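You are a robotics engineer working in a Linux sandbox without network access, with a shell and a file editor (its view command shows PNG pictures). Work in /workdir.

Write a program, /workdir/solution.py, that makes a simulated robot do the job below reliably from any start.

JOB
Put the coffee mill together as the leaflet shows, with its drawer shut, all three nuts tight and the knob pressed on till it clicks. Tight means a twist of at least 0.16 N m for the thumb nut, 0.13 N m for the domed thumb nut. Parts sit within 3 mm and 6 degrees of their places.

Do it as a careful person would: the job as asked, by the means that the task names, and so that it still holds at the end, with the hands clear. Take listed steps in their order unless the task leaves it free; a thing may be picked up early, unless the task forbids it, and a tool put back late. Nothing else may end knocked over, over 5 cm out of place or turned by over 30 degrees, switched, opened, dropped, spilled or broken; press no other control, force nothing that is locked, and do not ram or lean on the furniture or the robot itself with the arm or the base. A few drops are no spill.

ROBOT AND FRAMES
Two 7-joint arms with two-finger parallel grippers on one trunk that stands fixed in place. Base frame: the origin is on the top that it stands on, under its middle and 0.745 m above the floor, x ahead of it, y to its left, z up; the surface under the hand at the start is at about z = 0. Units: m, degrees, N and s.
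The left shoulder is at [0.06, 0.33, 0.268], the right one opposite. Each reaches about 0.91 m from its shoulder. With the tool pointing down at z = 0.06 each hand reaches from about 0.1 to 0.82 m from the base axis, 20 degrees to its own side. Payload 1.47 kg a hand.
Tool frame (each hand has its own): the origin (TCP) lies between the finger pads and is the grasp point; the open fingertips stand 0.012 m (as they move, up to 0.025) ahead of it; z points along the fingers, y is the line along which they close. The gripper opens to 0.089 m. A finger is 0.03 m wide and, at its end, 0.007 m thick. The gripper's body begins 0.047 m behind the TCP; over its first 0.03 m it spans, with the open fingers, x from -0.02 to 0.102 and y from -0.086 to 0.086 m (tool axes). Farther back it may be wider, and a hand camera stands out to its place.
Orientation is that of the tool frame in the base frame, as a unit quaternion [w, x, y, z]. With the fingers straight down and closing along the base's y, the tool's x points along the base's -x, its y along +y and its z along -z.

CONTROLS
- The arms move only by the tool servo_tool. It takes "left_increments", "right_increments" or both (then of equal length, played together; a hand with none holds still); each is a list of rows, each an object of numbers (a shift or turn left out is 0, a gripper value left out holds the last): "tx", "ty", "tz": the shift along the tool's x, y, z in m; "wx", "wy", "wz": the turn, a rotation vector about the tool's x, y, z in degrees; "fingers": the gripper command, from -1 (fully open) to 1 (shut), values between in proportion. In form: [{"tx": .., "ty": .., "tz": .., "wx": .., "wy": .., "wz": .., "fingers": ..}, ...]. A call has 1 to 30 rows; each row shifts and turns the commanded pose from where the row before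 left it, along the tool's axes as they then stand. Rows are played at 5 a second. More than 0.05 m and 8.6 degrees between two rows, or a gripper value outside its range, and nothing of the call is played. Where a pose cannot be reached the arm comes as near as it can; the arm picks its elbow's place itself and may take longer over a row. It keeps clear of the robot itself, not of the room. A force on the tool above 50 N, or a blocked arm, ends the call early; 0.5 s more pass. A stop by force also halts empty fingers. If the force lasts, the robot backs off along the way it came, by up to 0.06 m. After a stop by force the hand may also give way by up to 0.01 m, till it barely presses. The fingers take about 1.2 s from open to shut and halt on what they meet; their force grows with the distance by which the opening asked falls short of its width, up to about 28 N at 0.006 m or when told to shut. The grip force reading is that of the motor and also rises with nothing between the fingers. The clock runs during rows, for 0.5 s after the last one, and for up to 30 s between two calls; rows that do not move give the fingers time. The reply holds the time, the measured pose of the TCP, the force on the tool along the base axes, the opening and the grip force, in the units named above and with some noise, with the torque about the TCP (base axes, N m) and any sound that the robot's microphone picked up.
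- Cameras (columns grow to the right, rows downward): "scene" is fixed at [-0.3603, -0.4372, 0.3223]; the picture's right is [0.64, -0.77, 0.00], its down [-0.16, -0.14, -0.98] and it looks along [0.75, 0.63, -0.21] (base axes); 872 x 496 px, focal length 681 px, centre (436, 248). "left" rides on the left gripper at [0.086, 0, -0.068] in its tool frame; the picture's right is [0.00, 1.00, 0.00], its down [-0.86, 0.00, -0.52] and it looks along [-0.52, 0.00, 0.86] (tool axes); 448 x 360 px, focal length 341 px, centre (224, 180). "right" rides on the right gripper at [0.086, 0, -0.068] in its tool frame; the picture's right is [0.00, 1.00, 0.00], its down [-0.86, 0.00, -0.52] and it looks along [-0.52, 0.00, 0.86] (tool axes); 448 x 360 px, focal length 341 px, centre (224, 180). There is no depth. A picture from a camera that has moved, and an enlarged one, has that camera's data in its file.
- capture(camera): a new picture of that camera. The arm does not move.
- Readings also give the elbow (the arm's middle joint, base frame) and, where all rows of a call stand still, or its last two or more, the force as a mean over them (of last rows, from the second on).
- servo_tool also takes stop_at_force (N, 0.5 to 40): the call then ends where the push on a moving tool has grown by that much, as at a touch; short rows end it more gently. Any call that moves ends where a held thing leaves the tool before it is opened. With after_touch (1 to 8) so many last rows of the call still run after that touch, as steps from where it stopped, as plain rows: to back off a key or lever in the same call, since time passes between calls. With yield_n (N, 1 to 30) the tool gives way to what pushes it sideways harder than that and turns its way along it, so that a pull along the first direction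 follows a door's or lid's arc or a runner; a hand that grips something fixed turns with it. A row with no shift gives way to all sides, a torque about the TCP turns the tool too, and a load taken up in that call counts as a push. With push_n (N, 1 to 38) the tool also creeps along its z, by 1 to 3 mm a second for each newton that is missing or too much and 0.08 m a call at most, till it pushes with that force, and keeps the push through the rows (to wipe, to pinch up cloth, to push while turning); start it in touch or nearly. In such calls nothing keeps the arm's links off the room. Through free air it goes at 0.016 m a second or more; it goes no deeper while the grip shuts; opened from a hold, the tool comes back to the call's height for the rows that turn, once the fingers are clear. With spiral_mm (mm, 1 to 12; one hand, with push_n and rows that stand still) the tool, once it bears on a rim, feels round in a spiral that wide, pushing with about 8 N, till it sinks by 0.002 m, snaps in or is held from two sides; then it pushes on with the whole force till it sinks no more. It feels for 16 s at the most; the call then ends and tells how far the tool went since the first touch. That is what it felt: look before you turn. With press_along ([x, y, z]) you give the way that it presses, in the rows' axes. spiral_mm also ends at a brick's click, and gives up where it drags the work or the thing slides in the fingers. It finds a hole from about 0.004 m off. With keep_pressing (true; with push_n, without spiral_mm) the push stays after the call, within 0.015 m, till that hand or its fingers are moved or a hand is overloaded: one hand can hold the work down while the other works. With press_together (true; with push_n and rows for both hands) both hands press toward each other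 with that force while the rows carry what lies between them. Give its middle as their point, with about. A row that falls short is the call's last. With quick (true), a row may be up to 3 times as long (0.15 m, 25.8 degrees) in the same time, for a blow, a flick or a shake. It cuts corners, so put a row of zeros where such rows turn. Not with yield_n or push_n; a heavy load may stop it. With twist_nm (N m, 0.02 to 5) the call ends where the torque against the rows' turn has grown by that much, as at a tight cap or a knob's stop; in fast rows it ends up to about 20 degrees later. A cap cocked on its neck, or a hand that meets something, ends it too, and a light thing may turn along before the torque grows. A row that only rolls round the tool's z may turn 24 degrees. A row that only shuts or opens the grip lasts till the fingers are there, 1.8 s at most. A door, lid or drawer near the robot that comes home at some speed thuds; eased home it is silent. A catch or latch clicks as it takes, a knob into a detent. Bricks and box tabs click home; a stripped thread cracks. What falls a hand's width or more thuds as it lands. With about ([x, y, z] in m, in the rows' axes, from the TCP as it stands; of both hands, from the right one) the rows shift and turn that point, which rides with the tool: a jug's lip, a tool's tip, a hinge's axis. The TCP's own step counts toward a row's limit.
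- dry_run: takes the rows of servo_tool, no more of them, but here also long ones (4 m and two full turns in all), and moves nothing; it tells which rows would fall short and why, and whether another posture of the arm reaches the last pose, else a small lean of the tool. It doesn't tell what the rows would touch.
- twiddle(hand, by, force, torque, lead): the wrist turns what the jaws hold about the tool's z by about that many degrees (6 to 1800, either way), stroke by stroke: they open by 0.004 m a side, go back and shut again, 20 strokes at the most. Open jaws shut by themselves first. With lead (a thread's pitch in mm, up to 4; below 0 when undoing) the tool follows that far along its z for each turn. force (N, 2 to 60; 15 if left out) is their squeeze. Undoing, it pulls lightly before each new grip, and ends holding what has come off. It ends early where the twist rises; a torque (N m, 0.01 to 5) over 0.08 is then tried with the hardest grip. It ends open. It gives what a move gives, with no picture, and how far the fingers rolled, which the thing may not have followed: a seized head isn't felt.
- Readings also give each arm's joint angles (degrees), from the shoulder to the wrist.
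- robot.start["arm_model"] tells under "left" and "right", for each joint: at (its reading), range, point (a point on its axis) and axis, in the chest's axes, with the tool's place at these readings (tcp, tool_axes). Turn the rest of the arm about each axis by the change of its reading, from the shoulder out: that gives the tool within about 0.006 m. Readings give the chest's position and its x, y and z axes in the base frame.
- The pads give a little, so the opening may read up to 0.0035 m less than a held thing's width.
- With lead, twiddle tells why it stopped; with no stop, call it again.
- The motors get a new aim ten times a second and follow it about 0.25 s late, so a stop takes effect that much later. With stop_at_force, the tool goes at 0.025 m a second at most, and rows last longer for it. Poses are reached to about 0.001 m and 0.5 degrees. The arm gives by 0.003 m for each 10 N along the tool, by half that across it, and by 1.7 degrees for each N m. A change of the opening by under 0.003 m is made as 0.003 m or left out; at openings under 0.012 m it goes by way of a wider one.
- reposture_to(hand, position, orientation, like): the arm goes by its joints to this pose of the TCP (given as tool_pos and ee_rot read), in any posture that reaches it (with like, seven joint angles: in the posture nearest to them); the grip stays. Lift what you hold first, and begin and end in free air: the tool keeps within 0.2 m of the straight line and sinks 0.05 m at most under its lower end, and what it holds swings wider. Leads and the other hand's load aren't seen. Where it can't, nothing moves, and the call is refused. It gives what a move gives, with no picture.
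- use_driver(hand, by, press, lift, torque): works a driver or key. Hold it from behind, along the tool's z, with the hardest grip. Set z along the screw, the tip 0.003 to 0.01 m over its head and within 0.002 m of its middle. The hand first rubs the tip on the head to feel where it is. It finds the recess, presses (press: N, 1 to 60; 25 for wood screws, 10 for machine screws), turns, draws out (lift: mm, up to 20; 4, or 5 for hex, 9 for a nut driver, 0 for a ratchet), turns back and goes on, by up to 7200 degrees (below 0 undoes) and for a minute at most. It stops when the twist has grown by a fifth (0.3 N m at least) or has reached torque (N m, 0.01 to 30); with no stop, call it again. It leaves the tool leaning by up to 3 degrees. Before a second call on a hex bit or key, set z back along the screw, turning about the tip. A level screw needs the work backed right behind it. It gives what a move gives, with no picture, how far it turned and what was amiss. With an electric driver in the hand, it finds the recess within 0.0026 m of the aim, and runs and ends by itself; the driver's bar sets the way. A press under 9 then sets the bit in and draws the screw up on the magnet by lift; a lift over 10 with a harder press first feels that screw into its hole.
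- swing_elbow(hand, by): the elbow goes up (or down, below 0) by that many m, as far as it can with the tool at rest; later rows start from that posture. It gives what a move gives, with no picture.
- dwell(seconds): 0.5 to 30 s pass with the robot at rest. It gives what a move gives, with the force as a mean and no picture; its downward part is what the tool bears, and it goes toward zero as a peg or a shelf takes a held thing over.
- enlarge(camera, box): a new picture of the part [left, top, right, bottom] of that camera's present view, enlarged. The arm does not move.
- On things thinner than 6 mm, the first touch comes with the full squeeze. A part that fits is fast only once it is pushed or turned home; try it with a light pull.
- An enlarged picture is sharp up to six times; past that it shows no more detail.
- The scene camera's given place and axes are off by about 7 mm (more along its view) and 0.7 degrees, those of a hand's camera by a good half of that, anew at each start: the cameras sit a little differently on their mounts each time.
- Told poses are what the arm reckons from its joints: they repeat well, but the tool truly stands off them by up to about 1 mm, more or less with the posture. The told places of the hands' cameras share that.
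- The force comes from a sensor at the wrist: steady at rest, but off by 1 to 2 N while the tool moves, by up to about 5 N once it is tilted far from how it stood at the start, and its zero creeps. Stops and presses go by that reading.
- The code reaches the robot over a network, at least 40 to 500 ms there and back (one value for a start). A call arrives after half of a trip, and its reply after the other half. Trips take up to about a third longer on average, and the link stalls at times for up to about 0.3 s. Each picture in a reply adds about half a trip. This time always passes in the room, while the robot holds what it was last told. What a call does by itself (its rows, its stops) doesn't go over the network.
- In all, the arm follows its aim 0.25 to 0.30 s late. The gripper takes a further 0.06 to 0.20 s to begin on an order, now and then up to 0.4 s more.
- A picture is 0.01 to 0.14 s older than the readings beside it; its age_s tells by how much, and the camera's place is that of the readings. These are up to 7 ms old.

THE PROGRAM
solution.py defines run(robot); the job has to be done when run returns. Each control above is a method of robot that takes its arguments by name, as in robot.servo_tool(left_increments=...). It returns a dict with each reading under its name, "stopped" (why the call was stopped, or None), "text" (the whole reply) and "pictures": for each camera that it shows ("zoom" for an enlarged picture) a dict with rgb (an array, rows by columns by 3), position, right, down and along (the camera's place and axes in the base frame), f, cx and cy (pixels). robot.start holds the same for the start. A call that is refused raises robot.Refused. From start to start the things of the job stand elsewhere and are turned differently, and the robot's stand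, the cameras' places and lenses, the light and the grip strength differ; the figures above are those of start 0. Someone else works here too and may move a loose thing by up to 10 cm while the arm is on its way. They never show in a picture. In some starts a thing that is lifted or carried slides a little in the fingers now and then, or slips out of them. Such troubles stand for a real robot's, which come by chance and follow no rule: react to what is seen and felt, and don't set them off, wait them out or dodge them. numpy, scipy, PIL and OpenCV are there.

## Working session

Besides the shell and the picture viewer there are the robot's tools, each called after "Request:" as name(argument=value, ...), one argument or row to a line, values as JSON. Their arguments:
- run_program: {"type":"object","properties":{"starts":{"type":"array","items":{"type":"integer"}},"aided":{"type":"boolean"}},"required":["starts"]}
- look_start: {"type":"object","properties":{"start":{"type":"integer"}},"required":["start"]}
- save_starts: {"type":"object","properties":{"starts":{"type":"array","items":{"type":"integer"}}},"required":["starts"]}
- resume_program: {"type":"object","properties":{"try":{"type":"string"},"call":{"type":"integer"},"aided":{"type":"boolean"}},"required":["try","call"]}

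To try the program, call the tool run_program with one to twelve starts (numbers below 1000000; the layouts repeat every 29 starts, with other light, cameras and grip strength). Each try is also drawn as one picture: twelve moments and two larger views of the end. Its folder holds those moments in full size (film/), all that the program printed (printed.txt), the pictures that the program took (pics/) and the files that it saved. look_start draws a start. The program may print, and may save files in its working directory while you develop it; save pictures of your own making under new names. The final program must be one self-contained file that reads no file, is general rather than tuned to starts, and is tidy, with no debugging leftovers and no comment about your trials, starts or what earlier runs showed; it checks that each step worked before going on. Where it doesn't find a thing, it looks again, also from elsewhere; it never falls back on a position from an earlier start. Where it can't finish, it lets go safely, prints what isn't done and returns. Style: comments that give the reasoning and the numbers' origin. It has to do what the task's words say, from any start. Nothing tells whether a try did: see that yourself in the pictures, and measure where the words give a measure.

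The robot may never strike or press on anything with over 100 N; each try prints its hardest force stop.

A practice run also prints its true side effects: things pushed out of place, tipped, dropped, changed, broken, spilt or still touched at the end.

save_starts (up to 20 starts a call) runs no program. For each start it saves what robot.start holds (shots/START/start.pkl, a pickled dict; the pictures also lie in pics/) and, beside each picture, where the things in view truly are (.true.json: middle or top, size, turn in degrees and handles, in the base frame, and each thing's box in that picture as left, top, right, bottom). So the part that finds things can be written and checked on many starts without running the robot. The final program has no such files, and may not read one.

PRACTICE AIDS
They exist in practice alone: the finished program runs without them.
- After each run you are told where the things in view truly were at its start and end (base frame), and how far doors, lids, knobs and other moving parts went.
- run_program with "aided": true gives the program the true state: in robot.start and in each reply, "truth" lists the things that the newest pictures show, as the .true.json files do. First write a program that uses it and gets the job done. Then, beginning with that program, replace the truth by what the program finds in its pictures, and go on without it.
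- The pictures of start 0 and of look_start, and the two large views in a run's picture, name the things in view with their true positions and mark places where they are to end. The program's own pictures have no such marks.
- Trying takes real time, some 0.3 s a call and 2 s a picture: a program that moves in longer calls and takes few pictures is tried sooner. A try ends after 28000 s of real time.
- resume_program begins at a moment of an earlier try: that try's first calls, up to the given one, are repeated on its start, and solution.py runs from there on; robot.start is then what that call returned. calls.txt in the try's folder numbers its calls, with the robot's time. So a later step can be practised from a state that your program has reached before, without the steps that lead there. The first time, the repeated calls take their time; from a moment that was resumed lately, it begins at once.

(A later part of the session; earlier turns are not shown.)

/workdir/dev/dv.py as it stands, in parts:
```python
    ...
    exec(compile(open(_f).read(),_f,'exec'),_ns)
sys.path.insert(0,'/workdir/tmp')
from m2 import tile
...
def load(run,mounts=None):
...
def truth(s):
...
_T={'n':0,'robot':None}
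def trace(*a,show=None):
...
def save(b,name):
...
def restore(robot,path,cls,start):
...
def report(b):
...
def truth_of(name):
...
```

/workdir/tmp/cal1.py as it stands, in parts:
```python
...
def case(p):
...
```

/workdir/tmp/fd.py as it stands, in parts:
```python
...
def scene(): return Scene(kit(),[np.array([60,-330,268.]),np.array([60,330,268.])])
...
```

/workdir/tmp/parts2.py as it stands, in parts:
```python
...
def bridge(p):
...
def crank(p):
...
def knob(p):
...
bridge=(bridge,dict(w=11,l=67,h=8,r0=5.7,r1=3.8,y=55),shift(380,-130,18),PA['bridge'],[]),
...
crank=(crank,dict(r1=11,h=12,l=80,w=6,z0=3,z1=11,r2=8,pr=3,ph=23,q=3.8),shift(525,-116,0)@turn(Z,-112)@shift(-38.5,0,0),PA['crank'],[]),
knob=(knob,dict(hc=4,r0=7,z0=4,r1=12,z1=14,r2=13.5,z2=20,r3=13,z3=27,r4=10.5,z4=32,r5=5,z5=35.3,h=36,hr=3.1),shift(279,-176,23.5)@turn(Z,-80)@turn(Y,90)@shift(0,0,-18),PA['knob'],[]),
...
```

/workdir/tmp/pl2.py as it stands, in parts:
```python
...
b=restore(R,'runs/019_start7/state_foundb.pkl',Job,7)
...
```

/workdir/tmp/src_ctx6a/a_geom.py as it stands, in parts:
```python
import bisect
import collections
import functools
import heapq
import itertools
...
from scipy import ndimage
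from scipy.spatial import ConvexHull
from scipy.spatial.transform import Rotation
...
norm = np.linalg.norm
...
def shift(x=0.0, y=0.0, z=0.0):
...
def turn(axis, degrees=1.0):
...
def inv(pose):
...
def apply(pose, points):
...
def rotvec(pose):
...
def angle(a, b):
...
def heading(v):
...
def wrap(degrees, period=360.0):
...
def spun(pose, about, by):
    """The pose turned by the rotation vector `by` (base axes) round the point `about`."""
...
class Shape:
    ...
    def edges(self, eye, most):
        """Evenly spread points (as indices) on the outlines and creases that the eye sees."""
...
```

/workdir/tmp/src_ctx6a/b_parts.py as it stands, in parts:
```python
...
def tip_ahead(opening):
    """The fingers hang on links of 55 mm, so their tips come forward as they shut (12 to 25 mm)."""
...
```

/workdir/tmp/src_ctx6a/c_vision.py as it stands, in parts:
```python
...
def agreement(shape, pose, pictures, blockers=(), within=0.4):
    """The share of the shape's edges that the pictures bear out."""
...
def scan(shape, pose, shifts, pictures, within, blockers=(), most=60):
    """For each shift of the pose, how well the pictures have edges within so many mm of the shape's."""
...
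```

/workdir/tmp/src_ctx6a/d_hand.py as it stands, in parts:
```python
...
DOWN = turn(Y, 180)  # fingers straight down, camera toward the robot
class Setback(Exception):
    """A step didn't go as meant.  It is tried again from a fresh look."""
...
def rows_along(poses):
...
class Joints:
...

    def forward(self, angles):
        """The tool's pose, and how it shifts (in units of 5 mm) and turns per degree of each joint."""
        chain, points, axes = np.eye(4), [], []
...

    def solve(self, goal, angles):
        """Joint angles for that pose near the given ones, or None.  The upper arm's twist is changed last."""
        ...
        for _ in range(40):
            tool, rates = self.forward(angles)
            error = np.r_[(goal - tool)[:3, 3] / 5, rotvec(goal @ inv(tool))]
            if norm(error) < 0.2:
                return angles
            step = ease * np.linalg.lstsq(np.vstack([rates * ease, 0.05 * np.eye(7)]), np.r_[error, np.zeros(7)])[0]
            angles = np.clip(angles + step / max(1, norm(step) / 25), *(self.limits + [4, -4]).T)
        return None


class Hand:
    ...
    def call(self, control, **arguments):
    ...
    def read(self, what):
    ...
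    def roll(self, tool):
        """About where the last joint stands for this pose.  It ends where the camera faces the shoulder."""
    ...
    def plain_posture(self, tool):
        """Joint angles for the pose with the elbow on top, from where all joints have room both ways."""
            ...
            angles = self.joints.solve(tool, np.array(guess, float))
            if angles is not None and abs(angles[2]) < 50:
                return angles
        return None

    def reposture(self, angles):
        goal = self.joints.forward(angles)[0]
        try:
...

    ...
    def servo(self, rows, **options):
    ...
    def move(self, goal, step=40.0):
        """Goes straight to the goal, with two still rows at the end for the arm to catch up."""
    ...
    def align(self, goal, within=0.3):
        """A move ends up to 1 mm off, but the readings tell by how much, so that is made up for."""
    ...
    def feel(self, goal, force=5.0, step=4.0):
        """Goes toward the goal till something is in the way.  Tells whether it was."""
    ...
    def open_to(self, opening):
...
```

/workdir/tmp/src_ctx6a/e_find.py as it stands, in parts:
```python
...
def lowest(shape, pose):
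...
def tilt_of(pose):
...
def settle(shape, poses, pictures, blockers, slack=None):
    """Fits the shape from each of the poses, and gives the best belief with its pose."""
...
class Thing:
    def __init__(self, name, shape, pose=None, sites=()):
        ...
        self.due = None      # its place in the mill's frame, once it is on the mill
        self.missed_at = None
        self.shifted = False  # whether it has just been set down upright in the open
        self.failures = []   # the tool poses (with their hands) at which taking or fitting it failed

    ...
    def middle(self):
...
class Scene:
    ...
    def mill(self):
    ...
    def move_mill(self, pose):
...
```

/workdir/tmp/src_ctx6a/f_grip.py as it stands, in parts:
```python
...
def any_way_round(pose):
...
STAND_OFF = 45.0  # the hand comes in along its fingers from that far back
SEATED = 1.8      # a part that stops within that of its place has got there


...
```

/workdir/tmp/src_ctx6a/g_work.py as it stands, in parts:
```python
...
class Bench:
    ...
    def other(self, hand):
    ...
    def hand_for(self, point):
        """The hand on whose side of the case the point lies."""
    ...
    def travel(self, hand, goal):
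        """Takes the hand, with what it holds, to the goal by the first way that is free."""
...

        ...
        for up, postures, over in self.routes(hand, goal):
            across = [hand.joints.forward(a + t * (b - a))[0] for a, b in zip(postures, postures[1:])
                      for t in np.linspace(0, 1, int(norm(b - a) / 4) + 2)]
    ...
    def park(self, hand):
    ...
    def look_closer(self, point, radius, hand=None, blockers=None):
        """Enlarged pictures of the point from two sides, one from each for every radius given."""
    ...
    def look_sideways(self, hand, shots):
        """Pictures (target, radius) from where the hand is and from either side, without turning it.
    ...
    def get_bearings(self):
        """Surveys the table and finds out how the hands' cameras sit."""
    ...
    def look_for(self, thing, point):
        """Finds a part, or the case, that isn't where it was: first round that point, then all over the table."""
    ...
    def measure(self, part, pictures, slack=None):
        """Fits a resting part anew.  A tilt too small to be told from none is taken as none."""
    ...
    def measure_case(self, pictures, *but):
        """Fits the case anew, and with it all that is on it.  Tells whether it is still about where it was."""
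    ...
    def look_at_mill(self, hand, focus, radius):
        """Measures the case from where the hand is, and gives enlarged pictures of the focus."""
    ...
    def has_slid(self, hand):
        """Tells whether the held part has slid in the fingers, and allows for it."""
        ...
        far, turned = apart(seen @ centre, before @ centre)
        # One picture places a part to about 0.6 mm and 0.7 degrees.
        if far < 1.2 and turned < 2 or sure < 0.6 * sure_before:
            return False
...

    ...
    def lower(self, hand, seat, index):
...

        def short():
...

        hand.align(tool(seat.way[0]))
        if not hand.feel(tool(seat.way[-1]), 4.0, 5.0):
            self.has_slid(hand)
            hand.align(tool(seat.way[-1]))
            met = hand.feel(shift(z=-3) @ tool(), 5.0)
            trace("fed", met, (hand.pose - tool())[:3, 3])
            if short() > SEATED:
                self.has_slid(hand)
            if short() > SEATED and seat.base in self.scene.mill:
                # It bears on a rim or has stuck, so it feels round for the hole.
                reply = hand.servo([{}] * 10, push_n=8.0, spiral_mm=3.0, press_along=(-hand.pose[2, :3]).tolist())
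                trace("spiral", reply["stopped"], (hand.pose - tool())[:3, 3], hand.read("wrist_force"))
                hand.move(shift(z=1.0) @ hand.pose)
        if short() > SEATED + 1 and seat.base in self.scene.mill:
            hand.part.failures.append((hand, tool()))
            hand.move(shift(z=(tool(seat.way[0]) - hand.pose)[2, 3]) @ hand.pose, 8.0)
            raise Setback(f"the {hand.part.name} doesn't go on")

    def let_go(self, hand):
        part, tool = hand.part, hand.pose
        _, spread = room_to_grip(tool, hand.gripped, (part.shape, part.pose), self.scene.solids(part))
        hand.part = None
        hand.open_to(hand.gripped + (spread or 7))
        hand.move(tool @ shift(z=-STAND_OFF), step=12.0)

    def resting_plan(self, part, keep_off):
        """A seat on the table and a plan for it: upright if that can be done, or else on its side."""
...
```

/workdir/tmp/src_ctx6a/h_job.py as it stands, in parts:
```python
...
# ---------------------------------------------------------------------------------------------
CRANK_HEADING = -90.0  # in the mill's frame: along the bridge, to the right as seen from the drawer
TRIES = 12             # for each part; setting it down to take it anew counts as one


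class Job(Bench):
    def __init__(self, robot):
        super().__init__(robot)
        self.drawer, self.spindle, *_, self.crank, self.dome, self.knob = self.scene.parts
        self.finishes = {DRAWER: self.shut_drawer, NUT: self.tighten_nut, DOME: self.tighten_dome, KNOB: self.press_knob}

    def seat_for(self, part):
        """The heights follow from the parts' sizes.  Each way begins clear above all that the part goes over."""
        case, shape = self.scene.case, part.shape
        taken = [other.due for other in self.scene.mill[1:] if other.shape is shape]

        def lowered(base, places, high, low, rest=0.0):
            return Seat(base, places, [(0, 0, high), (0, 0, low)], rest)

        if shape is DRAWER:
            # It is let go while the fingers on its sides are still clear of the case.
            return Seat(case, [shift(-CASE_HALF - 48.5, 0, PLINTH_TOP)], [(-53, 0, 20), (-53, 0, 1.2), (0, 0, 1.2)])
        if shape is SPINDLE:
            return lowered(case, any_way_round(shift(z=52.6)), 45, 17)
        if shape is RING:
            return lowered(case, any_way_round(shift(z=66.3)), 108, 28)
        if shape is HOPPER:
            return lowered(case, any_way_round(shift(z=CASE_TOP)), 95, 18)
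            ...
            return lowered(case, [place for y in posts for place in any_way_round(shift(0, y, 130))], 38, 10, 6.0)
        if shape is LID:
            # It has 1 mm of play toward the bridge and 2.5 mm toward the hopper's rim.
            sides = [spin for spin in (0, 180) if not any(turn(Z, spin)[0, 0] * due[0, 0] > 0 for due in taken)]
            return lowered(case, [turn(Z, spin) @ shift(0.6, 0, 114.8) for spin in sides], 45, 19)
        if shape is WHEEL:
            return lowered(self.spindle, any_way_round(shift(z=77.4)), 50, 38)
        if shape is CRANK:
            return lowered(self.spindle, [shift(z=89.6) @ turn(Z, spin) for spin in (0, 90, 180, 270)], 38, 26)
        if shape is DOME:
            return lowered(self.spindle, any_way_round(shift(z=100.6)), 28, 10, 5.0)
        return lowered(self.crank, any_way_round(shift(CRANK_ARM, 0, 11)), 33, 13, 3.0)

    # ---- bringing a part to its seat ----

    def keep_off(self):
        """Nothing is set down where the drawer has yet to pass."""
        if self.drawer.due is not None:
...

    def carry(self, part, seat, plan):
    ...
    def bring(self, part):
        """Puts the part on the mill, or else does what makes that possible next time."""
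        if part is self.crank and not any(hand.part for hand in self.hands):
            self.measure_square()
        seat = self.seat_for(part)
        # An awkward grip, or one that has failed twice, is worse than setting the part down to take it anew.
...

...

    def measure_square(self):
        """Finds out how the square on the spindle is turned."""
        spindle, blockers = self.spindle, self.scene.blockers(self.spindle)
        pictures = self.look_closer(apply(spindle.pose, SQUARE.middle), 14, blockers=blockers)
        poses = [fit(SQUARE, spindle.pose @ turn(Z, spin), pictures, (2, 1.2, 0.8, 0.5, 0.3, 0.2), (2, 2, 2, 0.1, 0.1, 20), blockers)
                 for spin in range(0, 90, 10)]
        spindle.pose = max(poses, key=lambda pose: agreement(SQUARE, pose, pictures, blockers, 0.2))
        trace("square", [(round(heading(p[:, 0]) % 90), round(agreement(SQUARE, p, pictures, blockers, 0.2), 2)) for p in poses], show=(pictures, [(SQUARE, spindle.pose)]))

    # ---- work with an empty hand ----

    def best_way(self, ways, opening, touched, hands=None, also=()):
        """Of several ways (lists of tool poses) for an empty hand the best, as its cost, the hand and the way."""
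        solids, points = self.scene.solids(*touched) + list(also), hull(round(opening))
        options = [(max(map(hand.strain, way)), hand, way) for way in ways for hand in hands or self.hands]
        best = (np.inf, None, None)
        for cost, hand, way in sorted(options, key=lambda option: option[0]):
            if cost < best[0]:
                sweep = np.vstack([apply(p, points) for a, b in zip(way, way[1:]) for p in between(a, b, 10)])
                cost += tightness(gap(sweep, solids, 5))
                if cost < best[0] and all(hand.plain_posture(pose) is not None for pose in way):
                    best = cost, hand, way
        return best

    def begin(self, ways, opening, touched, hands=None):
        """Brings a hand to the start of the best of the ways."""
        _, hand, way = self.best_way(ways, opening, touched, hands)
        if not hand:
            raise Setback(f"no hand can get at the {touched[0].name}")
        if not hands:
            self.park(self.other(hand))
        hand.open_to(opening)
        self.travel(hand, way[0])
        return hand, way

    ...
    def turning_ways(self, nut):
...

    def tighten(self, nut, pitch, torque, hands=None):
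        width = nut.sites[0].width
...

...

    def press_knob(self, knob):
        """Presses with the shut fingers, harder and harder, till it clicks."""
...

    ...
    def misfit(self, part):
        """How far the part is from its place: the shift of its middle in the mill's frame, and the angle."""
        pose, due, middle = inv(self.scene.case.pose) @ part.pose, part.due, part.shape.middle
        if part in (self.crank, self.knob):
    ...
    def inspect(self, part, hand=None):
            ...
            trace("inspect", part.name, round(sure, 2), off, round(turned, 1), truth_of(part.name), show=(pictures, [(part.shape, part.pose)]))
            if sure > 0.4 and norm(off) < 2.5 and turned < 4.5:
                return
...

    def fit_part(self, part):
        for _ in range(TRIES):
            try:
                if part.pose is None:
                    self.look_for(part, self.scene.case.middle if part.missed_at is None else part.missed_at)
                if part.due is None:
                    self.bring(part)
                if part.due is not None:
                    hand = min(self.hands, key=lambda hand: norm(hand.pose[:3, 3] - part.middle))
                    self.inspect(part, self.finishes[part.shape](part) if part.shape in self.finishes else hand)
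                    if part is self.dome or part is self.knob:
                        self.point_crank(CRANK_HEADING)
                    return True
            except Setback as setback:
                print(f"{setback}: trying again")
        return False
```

```bash
cd /workdir
cat > tmp/ed1.py <<'EOF'
import re
def sub(f,a,b,n=1):
    s=open(f).read(); assert s.count(a)>=1,(f,a); open(f,'w').write(s.replace(a,b,n))
def between(f,a,b,new):
    s=open(f).read(); i=s.index(a); j=s.index(b,i) if b else len(s); open(f,'w').write(s[:i]+new+s[j:])
EOF
cat > tmp/e.py <<'EOF'
import sys; sys.path.insert(0,'/workdir/tmp')
from ed1 import *
G,H,F,E='src/g_work.py','src/h_job.py','src/f_grip.py','src/e_find.py'
sub(F,'''SEATED = 1.8      # a part that stops within that of its place has got there
''','''SEATED = 3.0      # a part that stops within that of its place has got there; on a rim it stops 5 mm short or more
# Where a part that bears on a rim is tried next.  With play and chamfers, each try covers about 1 mm round it.
FEELING_ROUND = [radius * turn(Z, bearing)[:3, 0] for radius, bearings in
                 ((1.3, (90, 270, 0, 180)), (2.4, (45, 225, 135, 315, 90, 270, 0, 180))) for bearing in bearings]
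''')
sub(G,'''        # One picture places a part to about 0.6 mm and 0.7 degrees.
        if far < 1.2 and turned < 2 or''','''        # One picture places a part to about 0.7 mm and 1 degree.
        if far < 1.8 and turned < 3 or''')
between(G,'''        hand.align(tool(seat.way[0]))
''','''    def let_go''','''        hand.align(tool(seat.way[0]))
        if not hand.feel(tool(seat.way[-1]), 4.0, 5.0):
            self.has_slid(hand)
            hand.align(tool(seat.way[-1]))
            met = hand.feel(shift(z=-4) @ tool(), 4.0, 3.0)
            trace("fed", met, (hand.pose - tool())[:3, 3])
        if seat.base not in self.scene.mill:
            return
        for count, aside in enumerate(FEELING_ROUND):
            if short() < SEATED:
                return
            hand.move(shift(z=2.5) @ hand.pose)
            if count % 4 == 0 and self.has_slid(hand):
                aside = 0 * aside
            hand.align(shift(aside + short() * Z) @ tool())
            hand.feel(shift(aside - 4 * Z) @ tool(), 4.0, 2.0)
            trace("felt round", aside, (hand.pose - tool())[:3, 3], hand.read("wrist_force"))
        if short() > SEATED:
            hand.part.failures.append((hand, tool()))
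            hand.move(shift(z=max(0.0, (tool(seat.way[0]) - hand.pose)[2, 3])) @ hand.pose, 8.0)
            raise Setback(f"the {hand.part.name} doesn't go on")

''')
between(H,'CRANK_HEADING =','    def seat_for','''CRANK_HEADING = -90.0  # in the mill's frame: along the bridge, to the right as seen from the drawer
TRIES = 12             # for each part; setting it down to take it anew counts as one
SNUG = 0.05            # N m: clear of a free thread's drag, and under the 0.08 from which twiddle grips hard
TIGHT = {NUT: 0.22, DOME: 0.19}  # N m: 0.06 over what is asked, for the sensor's drift
PITCH = {NUT: 1.0, DOME: 0.8}    # M6 and M5


class Job(Bench):
    def __init__(self, robot):
        super().__init__(robot)
        (self.drawer, self.spindle, _, self.hopper, self.bridge, *self.nuts, _, _, _,
         self.crank, self.dome, self.knob) = self.scene.parts
        self.finishes = {DRAWER: self.shut_drawer, NUT: self.tighten_nuts, DOME: self.tighten_dome, KNOB: self.press_knob}

    def in_mill(self, part):
        return inv(self.scene.case.pose) @ part.pose

    def squared(self, part):
        """The mill's axes at the origin of a round part, in that part's frame."""
        return turn(-rotvec(self.in_mill(part)))

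    def crank_at(self, to):
        """The crank's pose when it lies level on the spindle with that heading in the mill's frame."""
        return self.spindle.pose @ self.squared(self.spindle) @ shift(z=89.6) @ turn(Z, to)

''')
between(H,'        if shape is LID:','    # ---- bringing','''        if shape is LID:
            # It has 1 mm of play toward the bridge and 1.3 mm in the hopper's rim, so it goes midway.
            sides = [spin for spin in (0, 180) if not any(turn(Z, spin)[0, 0] * due[0, 0] > 0 for due in taken)]
            midway = shift((self.in_mill(self.bridge) - self.in_mill(self.hopper))[0, 3] / 2, 0, 34.8)
            return lowered(self.hopper, [self.squared(self.hopper) @ midway @ turn(Z, spin) for spin in sides], 45, 19)
        if shape is WHEEL:
            return lowered(self.spindle, any_way_round(shift(z=77.4)), 50, 38)
        if shape is CRANK:
            # A loose crank sags, unless it lies along the bridge, where a thumb nut bears it.
            to = min((CRANK_HEADING, -CRANK_HEADING), key=lambda to: self.holder_for(to)[0] + 4 * (to != CRANK_HEADING))
            return lowered(self.spindle, [inv(self.spindle.pose) @ self.crank_at(to)], 38, 26)
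        if shape is DOME:
            return lowered(self.spindle, any_way_round(shift(z=100.6)), 28, 10, 6.0)
        return lowered(self.crank, any_way_round(shift(CRANK_ARM, 0, 11)), 33, 11, 5.0)

''')
sub(H,'''        if part is self.crank and not any(hand.part for hand in self.hands):
            self.measure_square()
''','''        if part is self.crank and part.middle[2] < CASE_TOP and not any(hand.part for hand in self.hands):
            self.set_square()
''')
between(H,'    def measure_square','    # ---- work with an empty','''    def measure_square(self):
        """How far the spindle has to be turned for its square to lie along the bridge."""
        spindle, blockers = self.spindle, self.scene.blockers(self.spindle)
        pictures = self.look_closer(apply(spindle.pose, SQUARE.middle), 14, blockers=blockers)
        poses = [fit(SQUARE, spindle.pose @ turn(Z, spin), pictures, (2, 1.2, 0.8, 0.5, 0.3, 0.2), (2, 2, 2, 0.1, 0.1, 20), blockers)
                 for spin in range(0, 90, 10)]
        sure, pose = max(((agreement(SQUARE, pose, pictures, blockers, 0.2), pose) for pose in poses), key=lambda f: f[0])
        trace("square", (pose - spindle.pose)[:3, 3], [(round(heading(p[:, 0]) % 90), round(agreement(SQUARE, p, pictures, blockers, 0.2), 2)) for p in poses], show=(pictures, [(SQUARE, pose)]))
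        if sure < 0.4:
            self.look_at_mill(self.hand_for(spindle.middle), spindle.middle, 60)
            raise Setback("the spindle's square wasn't made out")
        spindle.pose = pose
        return wrap(-heading(self.in_mill(spindle)[:, 0]), 90)

    def set_square(self):
        """The crank has 10 degrees of play on the square, so half of that is near enough."""
        for _ in range(3):
            by = self.measure_square()
            if abs(by) < 5:
                return
            grip = self.spindle.pose @ shift(z=93) @ DOWN @ shift(z=-tip_ahead(6.6))
            tools = [grip @ turn(Z, spin) for spin in (0, 90, 180, 270)]
            hand, (above, tool, _) = self.begin([[t @ shift(z=-30), t, t @ turn(Z, -by)] for t in tools], 20, [self.spindle])
            hand.align(above)
            hand.feel(tool, 5.0, 5.0)
            hand.align(tool)
            hand.open_to(0)
            hand.move(hand.pose @ turn(Z, -by))
            hand.open_to(20)
            hand.move(hand.pose @ shift(z=-STAND_OFF), step=12.0)
            self.spindle.pose = self.spindle.pose @ turn(Z, by)
        raise Setback("the spindle's square doesn't stay as it is turned")

''')
between(H,'    def tighten(self','    def press_knob','''    def screw_down(self, nut, torque, hands=None):
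        """Turns the nut till the twist has risen to that torque."""
        pitch = PITCH[nut.shape]
        hand, way = self.begin(self.turning_ways(nut), nut.sites[0].width + 13, [nut], hands)
        pictures, = self.look_sideways(hand, [(nut.middle, 22)])
        sure, pose = self.measure(nut, pictures, (3, 3, 3, 4, 4, 0.01))
        trace("before turning", round(sure, 2), (inv(self.scene.case.pose @ nut.due) @ pose)[:3, 3], round(tilt_of(pose), 1), show=(pictures, [(nut.shape, pose)]))
        if sure < 0.4 or norm((pose - nut.pose)[:2, 3]) > 3 or tilt_of(pose) > 12:
            hand.move(hand.pose @ shift(z=-20))
            self.inspect(nut)
            raise Setback(f"the {nut.name} isn't where it was")
        tool = shift(apply(pose, nut.shape.middle) - nut.middle) @ way[1]
        nut.pose = pose
        hand.move(tool @ shift(z=-STAND_OFF), step=15.0)
        hand.feel(tool, 5.0, 5.0)
        turns, sunk, stopped = (self.in_mill(nut) - nut.due)[2, 3] / pitch + 2.5, 0.0, ""
        while turns > 0 and "torque asked" not in stopped:
            # The hand drifts by a few tenths of a mm in each turn, so it is set right after every second one.
            hand.align(shift(z=-sunk) @ tool)
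            reply = hand.call("twiddle", hand=hand.name, by=720.0, lead=pitch, torque=torque)
            stopped, sunk = reply["stopped"] or "", (tool - hand.pose)[2, 3]
            turns -= 1 if stopped else 2
            trace("twiddle", reply["stopped"], (hand.pose - tool)[:3, 3], round(hand.roll(hand.pose)), hand.opening, hand.read("wrist_force"), [l for l in reply["text"].split("truth")[0].split("\\n") if l.startswith(("fingers", "strokes", "sound"))], truth_of(nut.name))
        nut.pose = shift(z=-min(sunk, (self.in_mill(nut) - nut.due)[2, 3])) @ nut.pose
        hand.move(hand.pose @ shift(z=-STAND_OFF), step=12.0)
        if "torque asked" not in stopped:
            raise Setback(f"the {nut.name} didn't get tight")
        return hand

    def tighten_nuts(self, nut):
        """A nut that is tightened alone tips the bridge up, so the first is only run down till the second is tight."""
        first, second = self.nuts
        if nut is first:
            return self.screw_down(nut, SNUG)
        self.inspect(second, self.screw_down(second, TIGHT[NUT]))
        hand = self.screw_down(first, TIGHT[NUT])
        self.inspect(first, hand)
        return hand

    def measure_crank(self):
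        """The heading of the crank on the mill.  It may have been turned any way."""
        blockers = self.scene.blockers(self.crank, self.knob if self.knob.due is not None else None)
        pictures = self.look_closer(self.crank_at(0)[:3, 3], 92, blockers=[])
        self.measure_case(pictures, self.crank, self.knob)
        poses = sorted((self.crank_at(to) for to in range(0, 360, 3)),
                       key=lambda pose: -scan(CRANK, pose, np.zeros((1, 3)), pictures, 2.0, blockers)[0])
        sure, pose = settle(CRANK, poses[:4], pictures, blockers, (3, 3, 3, 4, 4, 6))
        trace("crank", round(sure, 2), heading((inv(self.scene.case.pose) @ pose)[:, 0]), tilt_of(pose), truth_of("crank"), show=(pictures, [(CRANK, pose)]))
        if sure < 0.35:
            raise Setback("the crank wasn't made out")
        self.crank.pose = pose
        if self.knob.due is not None:
            self.knob.pose = pose @ shift(CRANK_ARM, 0, 11)
        return heading(self.in_mill(self.crank)[:, 0])

    def point_crank(self):
        """Turns the crank to its heading with the fingers loosely astride its arm."""
        for _ in range(4):
            by = wrap(CRANK_HEADING - self.measure_crank())
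            if abs(by) < 2.5:
                return
            ways = []
            for spin, total in itertools.product((0, 180), (by, by - np.copysign(360, by))):
                # The fingers have 1.2 mm of play each side, which is 1.2 degrees at their outer edges.
                arc = np.linspace(0, total + np.copysign(1.2, total), int(abs(total) / 8) + 2)
                fork = shift(41, 0, 4.5) @ turn(Z, spin) @ DOWN @ shift(z=-tip_ahead(14))
                tools = [self.crank_at(CRANK_HEADING - by + t) @ fork for t in arc]
                ways.append([tools[0] @ shift(z=-STAND_OFF), *tools])
            hand, way = self.begin(ways, 20, [self.crank, self.knob])
            hand.align(way[0])
            hand.feel(way[1], 5.0, 5.0)
            hand.open_to(14)
            hand.servo(rows_along([hand.pose, *way[1:]]) + [{}, {}], stop_at_force=8.0)
            hand.open_to(20)
            hand.move(hand.pose @ shift(z=-STAND_OFF), step=12.0)
        raise Setback("the crank doesn't stay as it is turned")

    def holder_for(self, to):
        """The cost, the hand, its way and its opening for stopping the crank when that has this heading.

        The fingers stand astride the crank's end or, shut, in its way.  They lean far over, so that
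        the other hand has room to turn.
        """
        dome = Thing("", DOME, self.crank_at(to) @ shift(z=11), self.dome.sites)
        turning, options = self.turning_ways(dome), []
        swept = [(PALM, way[1]) for way in turning[::2]]
        for bearings, depth, opening in (((0, -15, 15), 9, 18.5), ((-90, -70, -110), -9, 0)):
            tools = [self.crank_at(to) @ shift(CRANK_ARM, 0, 7) @ turn(Z, bearing) @ turn(Y, lean) @ DOWN
                     @ shift(z=depth - tip_ahead(opening)) for bearing in bearings for lean in (60, 75)]
            for hand in self.hands:
                cost, _, way = self.best_way([[tool @ shift(z=-30), tool] for tool in tools], opening, [self.crank], [hand], swept)
                cost += min(max(map(self.other(hand).strain, way)) for way in turning) if way else 0
                options.append((cost, hand, way, opening))
        return min(options, key=lambda option: option[0])

    def tighten_dome(self, dome):
        """The spindle would turn along with the nut, so the other hand stops the crank."""
        cost, holder, way, opening = self.holder_for(self.measure_crank())
        trace("holding", cost, holder.name, opening)
        if cost == np.inf:
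            raise Setback("no hand can hold the crank")
        self.park(self.other(holder))
        holder.open_to(opening and opening + 7)
        self.travel(holder, way[0])
        try:
            holder.align(way[0])
            holder.feel(way[1], 5.0, 5.0)
            holder.open_to(opening)
            hand = self.screw_down(dome, TIGHT[DOME], [self.other(holder)])
        finally:
            holder.open_to(opening and opening + 7)
            holder.move(holder.pose @ shift(z=-50), step=12.0)
            self.park(holder)
        return hand

''')
sub(H,'''        pose, due, middle = inv(self.scene.case.pose) @ part.pose, part.due, part.shape.middle''','''        pose, due, middle = self.in_mill(part), part.due, part.shape.middle''')
sub(H,'''            if sure > 0.4 and norm(off) < 2.5 and turned < 4.5:''','''            # A crank sags till its nut is tight.
            if sure > 0.4 and norm(off) < 2.5 + (part is self.crank) and turned < 4.5:''')
between(H,'    def fit_part','','''    def fit_part(self, part):
        """One try at a step of the leaflet.  Tells whether it is done."""
        if part.pose is None:
            self.look_for(part, self.scene.case.middle if part.missed_at is None else part.missed_at)
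        if part.due is None:
            self.bring(part)
        if part.due is None:
            return False
        hand = min(self.hands, key=lambda hand: norm(hand.pose[:3, 3] - part.middle))
        self.inspect(part, self.finishes[part.shape](part) if part.shape in self.finishes else hand)
        if part in (self.dome, self.knob):
            self.point_crank()
        return True

    def assemble(self):
        """Takes the steps in order.  If a part has come off again, it goes back to that step."""
        tries = collections.Counter()
        while todo := [part for part in self.scene.parts if not part.done]:
            part = todo[0]
            tries[part] += 1
            if tries[part] > TRIES:
                return
            try:
                part.done = self.fit_part(part)
                checkpoint(self, part)
            except (Setback, self.hands[0].robot.Refused) as setback:
                print(f"Trying again, as {setback}.")
            for part in self.scene.parts:
                part.done &= part.due is not None

    def stand_clear(self):
        """Sets down what is still held, and takes both hands out of the way."""
        for hand in sorted(self.hands, key=lambda hand: hand.pose[2, 3], reverse=True):
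            with contextlib.suppress(Setback, hand.robot.Refused):
                if hand.part:
                    part = hand.part
                    aside, moving = self.resting_plan(part, [])
                    if moving:
                        self.carry(part, aside, moving)
                    else:
                        hand.feel(shift(z=-lowest(part.shape, part.pose) - 3) @ hand.pose, 4.0, 5.0)
                        self.let_go(hand)
            with contextlib.suppress(Setback, hand.robot.Refused):
                self.park(hand)


def run(robot):
    job = Job(robot)
    for _ in range(3):
        try:
            job.get_bearings()
        except (Setback, robot.Refused) as setback:
            print(f"Looking again, as {setback}.")
        else:
            checkpoint(job, None)
            job.assemble()
            break
    job.stand_clear()
    left = [part.name for part in job.scene.parts if not part.done]
    print("Not fitted: " + ", ".join(left) + "." if left else "The mill is put together.")
''')
sub('src/a_geom.py','import collections\n','import collections\nimport contextlib\n')
sub(E,'''        self.missed_at = None
''','''        self.done = False    # whether its step is finished and checked
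        self.missed_at = None
''')
EOF
python3 tmp/e.py && cat >> dev/dv.py <<'EOF'

def checkpoint(b,part):
    if _T['robot'] is None: return
    import resource
    if part is None: report(b)
    if part is None or part.done:
        save(b,'found' if part is None else f's{b.scene.parts.index(part)}'); print('real',round(time.time()-_T.setdefault('t0',time.time())),'MB',resource.getrusage(0).ru_maxrss//1024,flush=True)
_T['t0']=time.time()
EOF
cat tmp/pl2.py | head -60
```

```text
import sys; sys.path.insert(0,'/workdir/dev')
from dv import *
class R:
    start={}; Refused=Exception
b=restore(R,'runs/019_start7/state_foundb.pkl',Job,7)
for part in b.scene.parts:
    seat=b.seat_for(part)
    t=time.time(); plan=best_plan(b.scene,b.hands,part,seat); t1=time.time()-t
    aside,mv=b.resting_plan(part,b.keep_off())
    print(part.name,plan and (plan.hand.name,round(plan.cost,1),plan.grip[:3,3]),round(t1,1),'| aside',mv and round(mv.cost,1),round(time.time()-t-t1,1),[o.name for o in b.in_the_way(part,seat)])
    i=plan.index if plan else 0
    part.pose=seat.base.pose@seat.places[i]; part.due=inv(b.scene.case.pose)@part.pose
    if part.shape in(NUT,DOME): print('  turn',b.best_way(b.turning_ways(part),36,[part])[:1])
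    if part is b.dome:
        swept=[(PALM,w[1]) for w in b.turning_ways(part)[::2]]
        for to in range(-180,180,30): print(to,[round(b.best_way(b.holding_ways(b.crank_turned(to)),20,[b.crank],[h],swept)[0],1) for h in b.hands],end='; ')
```

```bash
cd /workdir && cat > tmp/e.py <<'EOF'
import sys; sys.path.insert(0,'/workdir/tmp')
from ed1 import *
H='src/h_job.py'
sub(H,'''((-90, -70, -110), -9, 0)):
            tools = [self.crank_at(to) @ shift(CRANK_ARM, 0, 7) @ turn(Z, bearing) @ turn(Y, lean) @ DOWN
                     @ shift(z=depth - tip_ahead(opening)) for bearing in bearings for lean in (60, 75)]''','''((-90, -70, -110), -10, 0)):
            tools = [self.crank_at(to) @ shift(CRANK_ARM, 0, 7) @ turn(Z, bearing) @ turn(Y, lean) @ turn(Z, spin) @ DOWN
                     @ shift(z=depth - tip_ahead(opening)) for bearing in bearings for lean in (55, 66, 78) for spin in (0, 180)]''')
EOF
python3 tmp/e.py; cat > tmp/pl4.py <<'EOF'
import sys; sys.path.insert(0,'/workdir/dev')
from dv import *
class R:
    start={}; Refused=Exception
b=restore(R,'runs/019_start7/state_foundb.pkl',Job,7)
def tp(s,name):
    t=[t for t in truth(s) if name in t['name']][0]; return shift(1000*t['centre'][0],1000*t['centre'][1])@turn(Z,t.get('yaw',t.get('turn'))+90)
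Lrel=inv(tp(7,'leaflet'))@b.scene.leaflet.pose
for part in b.scene.parts[:-3]:
    seat=b.seat_for(part); part.pose=seat.base.pose@seat.places[0]; part.due=inv(b.scene.case.pose)@part.pose
for p in b.scene.parts[-3:]: p.pose=None
b.scene.boards=[]
for s in range(29):
    b.scene.move_mill(tp(s,'case')@shift(8)); b.scene.leaflet.pose=tp(s,'leaflet')@Lrel
    t=time.time(); out=[]
    for to in(-90,90):
        c,h,way,o=b.holder_for(to); out.append((round(c,1),h.name,o,way and (round(angle(way[1][:3,2],-Z)),round(heading(way[1][:3,2])),'camup' if way[1][2,0]>0 else 'camdown')))
    print(s,b.scene.case.pose[:2,3].round(),round(heading(b.scene.case.pose[:,0])),*out,round(time.time()-t,1))
EOF
python3 tmp/pl4.py
```

```text
Traceback (most recent call last):
  File "/workdir/tmp/pl4.py", line 14, in <module>
    b.scene.move_mill(tp(s,'case')@shift(8)); b.scene.leaflet.pose=tp(s,'leaflet')@Lrel
                                                                   ~~^^^^^^^^^^^^^
  File "/workdir/tmp/pl4.py", line 7, in tp
    t=[t for t in truth(s) if name in t['name']][0]; return shift(1000*t['centre'][0],1000*t['centre'][1])@turn(Z,t.get('yaw',t.get('turn'))+90)
      ~~~~~~~~~~~~~~~~~~~~~~~~~~~~~~~~~~~~~~~~~~^^^
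IndexError: list index out of range
```

```bash
cd /workdir && python3 - <<'EOF'
import re
s=open('tmp/pl4.py').read()
s=s.replace("b.scene.leaflet.pose=tp(s,'leaflet')@Lrel","b.scene.leaflet.pose=tp(s if any('leaflet' in t['name'] for t in truth(s)) else 7,'leaflet')@Lrel")
open('tmp/pl4.py','w').write(s)
EOF
python3 tmp/pl4.py
```

```text
0 [375. 185.] 4 (2.1, 'right', 18.5, (55, 109, 'camdown')) (2.7, 'left', 18.5, (55, -86, 'camdown')) 0.9
1 [298.  40.] 0 (2.2, 'right', 18.5, (55, 105, 'camdown')) (2.1, 'left', 18.5, (55, -105, 'camdown')) 0.3
2 [348.  90.] 0 (2.1, 'left', 18.5, (55, 75, 'camdown')) (2.1, 'left', 18.5, (55, -90, 'camdown')) 0.4
3 [348.  90.] 0 (2.1, 'left', 18.5, (55, 75, 'camdown')) (2.1, 'left', 18.5, (55, -90, 'camdown')) 0.4
4 [346.  44.] 0 (2.0, 'right', 18.5, (55, 90, 'camdown')) (2.2, 'left', 18.5, (55, -90, 'camdown')) 0.3
5 [340.  97.] -1 (2.1, 'left', 18.5, (55, 74, 'camdown')) (2.1, 'left', 18.5, (55, -91, 'camdown')) 0.4
6 [284.  82.] -90 (2.1, 'right', 18.5, (55, -15, 'camdown')) (2.0, 'left', 18.5, (55, 180, 'camdown')) 1.3
7 [348.  90.] 0 (2.1, 'left', 18.5, (55, 75, 'camdown')) (2.1, 'left', 18.5, (55, -90, 'camdown')) 0.4
8 [279. 133.] -2 (2.1, 'right', 18.5, (55, 103, 'camdown')) (2.1, 'left', 18.5, (55, -107, 'camdown')) 0.3
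9 [348.  90.] 0 (2.1, 'left', 18.5, (55, 75, 'camdown')) (2.1, 'left', 18.5, (55, -90, 'camdown')) 0.4
10 [348. 190.] 0 (2.1, 'right', 18.5, (55, 105, 'camdown')) (2.4, 'left', 18.5, (55, -90, 'camdown')) 0.4
11 [348. 140.] 0 (2.0, 'left', 18.5, (55, 90, 'camdown')) (2.0, 'left', 18.5, (55, -90, 'camdown')) 0.4
12 [293. 193.] 3 (2.0, 'right', 18.5, (55, 108, 'camdown')) (2.2, 'left', 18.5, (55, -87, 'camdown')) 0.4
13 [329.  94.] -3 (2.1, 'left', 18.5, (55, 72, 'camdown')) (2.1, 'left', 18.5, (55, -93, 'camdown')) 0.4
14 [335.  98.] -1 (2.1, 'left', 18.5, (55, 74, 'camdown')) (2.1, 'left', 18.5, (55, -91, 'camdown')) 0.4
15 [348.  90.] 0 (2.1, 'left', 18.5, (55, 75, 'camdown')) (2.1, 'left', 18.5, (55, -105, 'camdown')) 0.3
16 [333. -11.] 2 (2.2, 'right', 18.5, (55, 92, 'camdown')) (2.1, 'left', 18.5, (55, -103, 'camdown')) 0.4
17 [292.  88.] 5 (2.0, 'left', 18.5, (55, 80, 'camdown')) (2.0, 'left', 18.5, (55, -100, 'camdown')) 0.3
18 [290. 142.] 5 (2.1, 'left', 18.5, (55, 95, 'camdown')) (2.1, 'left', 18.5, (55, -100, 'camdown')) 0.3
19 [340.  85.] -2 (2.1, 'right', 18.5, (55, 103, 'camdown')) (2.1, 'left', 18.5, (55, -92, 'camdown')) 0.3
20 [339.  83.] 1 (2.1, 'right', 18.5, (55, 106, 'camdown')) (2.1, 'left', 18.5, (55, -89, 'camdown')) 0.3
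21 [298.  90.] 0 (2.0, 'right', 18.5, (55, 105, 'camdown')) (2.0, 'left', 18.5, (55, -105, 'camdown')) 0.3
22 [348. 190.] 0 (2.1, 'right', 18.5, (55, 105, 'camdown')) (2.4, 'left', 18.5, (55, -90, 'camdown')) 0.4
23 [348.  90.] 0 (2.1, 'left', 18.5, (55, 75, 'camdown')) (2.1, 'left', 18.5, (55, -90, 'camdown')) 0.3
24 [348.  90.] 0 (2.1, 'left', 18.5, (55, 75, 'camdown')) (2.1, 'left', 18.5, (55, -90, 'camdown')) 0.3
25 [348.  90.] 0 (2.1, 'left', 18.5, (55, 75, 'camdown')) (2.1, 'left', 18.5, (55, -90, 'camdown')) 0.3
26 [326.  95.] 0 (2.1, 'left', 18.5, (55, 75, 'camdown')) (2.1, 'left', 18.5, (55, -90, 'camdown')) 0.3
27 [287.  94.] -178 (2.0, 'left', 18.5, (55, -103, 'camdown')) (2.0, 'right', 18.5, (55, 107, 'camdown')) 0.3
28 [296.  94.] -4 (2.0, 'right', 18.5, (55, 101, 'camdown')) (2.0, 'left', 18.5, (55, -94, 'camdown')) 0.3
```

```bash
cd /workdir && python3 - <<'EOF'
import sys; sys.path.insert(0,'/workdir/dev')
from dv import *
class R:
    start={}; Refused=Exception
b=restore(R,'runs/019_start7/state_foundb.pkl',Job,7)
h=b.hands[0]; print(h.joints.points, h.joints.axes, h.joints.at, h.joints.limits, h.joints.tool, R.start['right_elbow'])
s0=pickle.load(open('shots/7/start.pkl','rb')); print(s0['right_elbow'],s0['right_joint angles'])
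EOF
```

```text
[[  59.9 -329.9  268. ]
 [  59.9 -329.9  268. ]
 [  -2.1 -433.5  535. ]
 [  37.  -404.9  555.2]
 [ 308.9 -187.   599.4]
 [ 308.9 -187.   599.4]
 [ 366.6 -137.6  502.4]] [[ 0.    0.    1.  ]
 [-0.86  0.51  0.  ]
 [-0.21 -0.35  0.91]
 [-0.63  0.76  0.15]
 [ 0.76  0.65 -0.09]
 [-0.65  0.76 -0.  ]
 [ 0.   -0.   -1.  ]] [  59.11  -24.34  -21.04  118.33   -8.56   84.62 -139.41] [[-175.  175.]
 [-116.  118.]
 [-175.  175.]
 [  -3.  181.]
 [-175.  175.]
 [ -95.  178.]
 [-175.  175.]] [[  -1.    -0.     0.   366.6]
 [  -0.     1.    -0.  -137.6]
 [  -0.    -0.    -1.   352.6]
 [   0.     0.     0.     1. ]] [0.1369, -0.259, 0.5469]
[0.037, -0.4049, 0.5549] [59.1, -24.3, -21.0, 118.3, -8.6, 84.6, -139.4]
```

View /workdir/runs/023_start7/film.png

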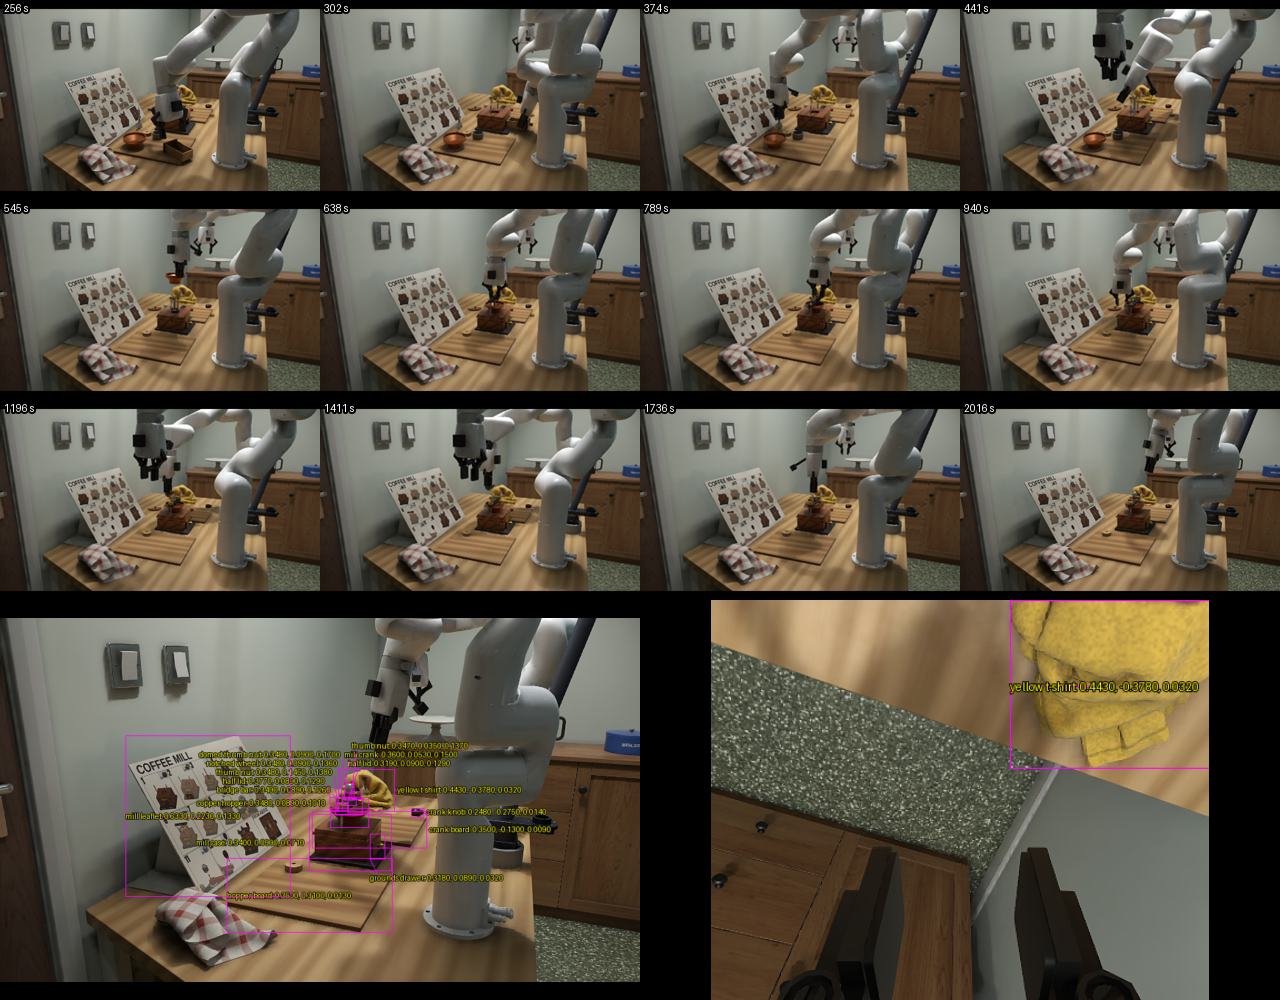

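```bash
cd /workdir && cat > tmp/e.py <<'EOF'
import sys; sys.path.insert(0,'/workdir/tmp')
from ed1 import *
H,D='src/h_job.py','src/d_hand.py'
between(D,'    def forward(self','    def solve(','''    def chain(self, angles):
        """The tool's pose, and each joint's point and axis."""
        moved, points, axes = np.eye(4), [], []
        for point, axis, by in zip(self.points, self.axes, angles - self.at):
            points.append(apply(moved, point))
            axes.append(moved[:3, :3] @ axis)
            moved = moved @ spun(np.eye(4), point, axis * by)
        return moved @ self.tool, np.array(points), np.array(axes)

    def forward(self, angles):
        return self.chain(angles)[0]

    def bones(self, angles):
        """Points along the middle of the arm, which is about 100 mm thick."""
        tool, points, _ = self.chain(angles)
        corners = [*points[1:5], points[6], apply(tool, -120 * Z)]
        return np.vstack([np.linspace(a, b, int(norm(b - a) / 30) + 2) for a, b in zip(corners, corners[1:])])

''')
sub(D,'''            tool, rates = self.forward(angles)
''','''            tool, points, axes = self.chain(angles)
''')
sub(D,'''                return angles
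            step = ease''','''                return angles
            # How the tool shifts (in units of 5 mm) and turns per degree of each joint.
            rates = np.vstack([np.radians(np.cross(axes, tool[:3, 3] - points)).T / 5, axes.T])
            step = ease''')
sub(D,'self.joints.forward(angles)[0]','self.joints.forward(angles)')
sub('src/g_work.py','hand.joints.forward(a + t * (b - a))[0]','hand.joints.forward(a + t * (b - a))')
sub(D,'''            if angles is not None and abs(angles[2]) < 50:
                return angles
        return None
''','''            if angles is not None and abs(angles[2]) < 50:
                # The arm has to keep off the mast in the robot's middle, and off the other arm's base.
                bones = self.joints.bones(angles)[:, :2]
                return angles if min(norm(bones, axis=1).min(), norm(bones + self.shoulder[:2] * [-1, 1], axis=1).min() - 50) > 100 else None
        return None
''')
between(H,'    def holder_for','    def tighten_dome','''    def holder_for(self, to):
        """The cost, the hand, its way and its opening for stopping the crank when that has this heading.

        The fingers stand astride the crank's end or, shut, in its way.  They lean far over, so that
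        the other hand has room to turn.
        """
        dome = Thing("", DOME, self.crank_at(to) @ shift(z=11), self.dome.sites)
        turning, options = self.turning_ways(dome), [(np.inf, None, None, 0)]
        swept = [(PALM, way[1]) for way in turning[::2]]
        for hand in self.hands:
            strain, turner, way = self.best_way(turning, 34, [self.dome, self.crank], [self.other(hand)])
            if not turner:
                continue
            other_arm = KDTree(turner.joints.bones(turner.plain_posture(way[0])))

            def arms_apart(tool):
                angles = hand.plain_posture(tool) if hand.strain(tool) < np.inf else None
                return angles is not None and other_arm.query(hand.joints.bones(angles))[0].min() > 155

            for bearings, depth, opening in (((0, -15, 15), 9, 18.5), ((-90, -70, -110), -10, 0)):
                tools = [self.crank_at(to) @ shift(CRANK_ARM, 0, 7) @ turn(Z, bearing) @ turn(Y, lean) @ turn(Z, spin) @ DOWN
                         @ shift(z=depth - tip_ahead(opening)) for bearing in bearings for lean in (55, 66, 78) for spin in (0, 180)]
                ways = [[tool @ shift(z=-30), tool] for tool in filter(arms_apart, tools)]
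                cost, _, way = self.best_way(ways, opening, [self.crank], [hand], swept)
                options.append((strain + cost, hand, way, opening))
        return min(options, key=lambda option: option[0])

''')
sub(H,'''        trace("holding", cost, holder.name, opening)
        if cost == np.inf:
            raise Setback("no hand can hold the crank")
''','''        if cost == np.inf:
            raise Setback("no hand can hold the crank")
        trace("holding", cost, holder.name, opening)
''')
sub('src/a_geom.py','import ConvexHull','import ConvexHull, KDTree')
EOF
python3 tmp/e.py; sed -i 's/h.name,o,way and/h and h.name,o,way and/' tmp/pl4.py; python3 tmp/pl4.py
```

```text
0 [375. 185.] 4 (2.1, 'right', 18.5, (55, 109, 'camdown')) (2.7, 'left', 18.5, (55, -86, 'camdown')) 1.7
1 [298.  40.] 0 (2.2, 'right', 18.5, (55, 105, 'camdown')) (2.1, 'left', 18.5, (55, -105, 'camdown')) 0.8
2 [348.  90.] 0 (2.1, 'right', 18.5, (55, 105, 'camdown')) (2.1, 'left', 18.5, (55, -90, 'camdown')) 1.7
3 [348.  90.] 0 (2.1, 'right', 18.5, (55, 105, 'camdown')) (2.1, 'left', 18.5, (55, -90, 'camdown')) 1.0
4 [346.  44.] 0 (2.0, 'right', 18.5, (55, 90, 'camdown')) (2.2, 'left', 18.5, (55, -90, 'camdown')) 1.1
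5 [340.  97.] -1 (2.1, 'right', 18.5, (55, 104, 'camdown')) (2.1, 'left', 18.5, (55, -91, 'camdown')) 1.0
6 [284.  82.] -90 (4.2, 'left', 0, (78, -110, 'camdown')) (2.0, 'left', 18.5, (55, -165, 'camdown')) 0.9
7 [348.  90.] 0 (2.1, 'right', 18.5, (55, 105, 'camdown')) (2.1, 'left', 18.5, (55, -90, 'camdown')) 1.0
8 [279. 133.] -2 (2.1, 'right', 18.5, (55, 103, 'camdown')) (2.1, 'left', 18.5, (55, -107, 'camdown')) 0.8
9 [348.  90.] 0 (2.1, 'right', 18.5, (55, 105, 'camdown')) (2.1, 'left', 18.5, (55, -90, 'camdown')) 1.0
10 [348. 190.] 0 (2.1, 'right', 18.5, (55, 105, 'camdown')) (2.4, 'left', 18.5, (55, -90, 'camdown')) 1.0
11 [348. 140.] 0 (2.1, 'right', 18.5, (55, 105, 'camdown')) (2.0, 'left', 18.5, (55, -90, 'camdown')) 0.9
12 [293. 193.] 3 (2.0, 'right', 18.5, (55, 108, 'camdown')) (2.2, 'left', 18.5, (55, -87, 'camdown')) 0.9
13 [329.  94.] -3 (2.1, 'right', 18.5, (55, 102, 'camdown')) (2.1, 'left', 18.5, (55, -93, 'camdown')) 0.9
14 [335.  98.] -1 (2.1, 'right', 18.5, (55, 104, 'camdown')) (2.1, 'left', 18.5, (55, -91, 'camdown')) 0.9
15 [348.  90.] 0 (2.1, 'right', 18.5, (55, 105, 'camdown')) (2.1, 'left', 18.5, (55, -105, 'camdown')) 1.0
16 [333. -11.] 2 (2.2, 'right', 18.5, (55, 92, 'camdown')) (2.1, 'left', 18.5, (55, -103, 'camdown')) 0.8
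17 [292.  88.] 5 (2.0, 'right', 18.5, (55, 110, 'camdown')) (2.0, 'left', 18.5, (55, -100, 'camdown')) 0.8
18 [290. 142.] 5 (2.2, 'right', 18.5, (55, 110, 'camdown')) (2.1, 'left', 18.5, (55, -100, 'camdown')) 0.8
19 [340.  85.] -2 (2.1, 'right', 18.5, (55, 103, 'camdown')) (2.1, 'left', 18.5, (55, -92, 'camdown')) 0.9
20 [339.  83.] 1 (2.1, 'right', 18.5, (55, 106, 'camdown')) (2.1, 'left', 18.5, (55, -89, 'camdown')) 1.0
21 [298.  90.] 0 (2.0, 'right', 18.5, (55, 105, 'camdown')) (2.0, 'left', 18.5, (55, -105, 'camdown')) 0.9
22 [348. 190.] 0 (2.1, 'right', 18.5, (55, 105, 'camdown')) (2.4, 'left', 18.5, (55, -90, 'camdown')) 1.0
23 [348.  90.] 0 (2.1, 'right', 18.5, (55, 105, 'camdown')) (2.1, 'left', 18.5, (55, -90, 'camdown')) 1.0
24 [348.  90.] 0 (2.1, 'right', 18.5, (55, 105, 'camdown')) (2.1, 'left', 18.5, (55, -90, 'camdown')) 1.0
25 [348.  90.] 0 (2.1, 'right', 18.5, (55, 105, 'camdown')) (2.1, 'left', 18.5, (55, -90, 'camdown')) 0.9
26 [326.  95.] 0 (2.1, 'right', 18.5, (55, 105, 'camdown')) (2.1, 'left', 18.5, (55, -90, 'camdown')) 0.9
27 [287.  94.] -178 (2.0, 'left', 18.5, (55, -103, 'camdown')) (2.0, 'right', 18.5, (55, 107, 'camdown')) 0.9
28 [296.  94.] -4 (2.0, 'right', 18.5, (55, 101, 'camdown')) (2.0, 'left', 18.5, (55, -94, 'camdown')) 0.8
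```

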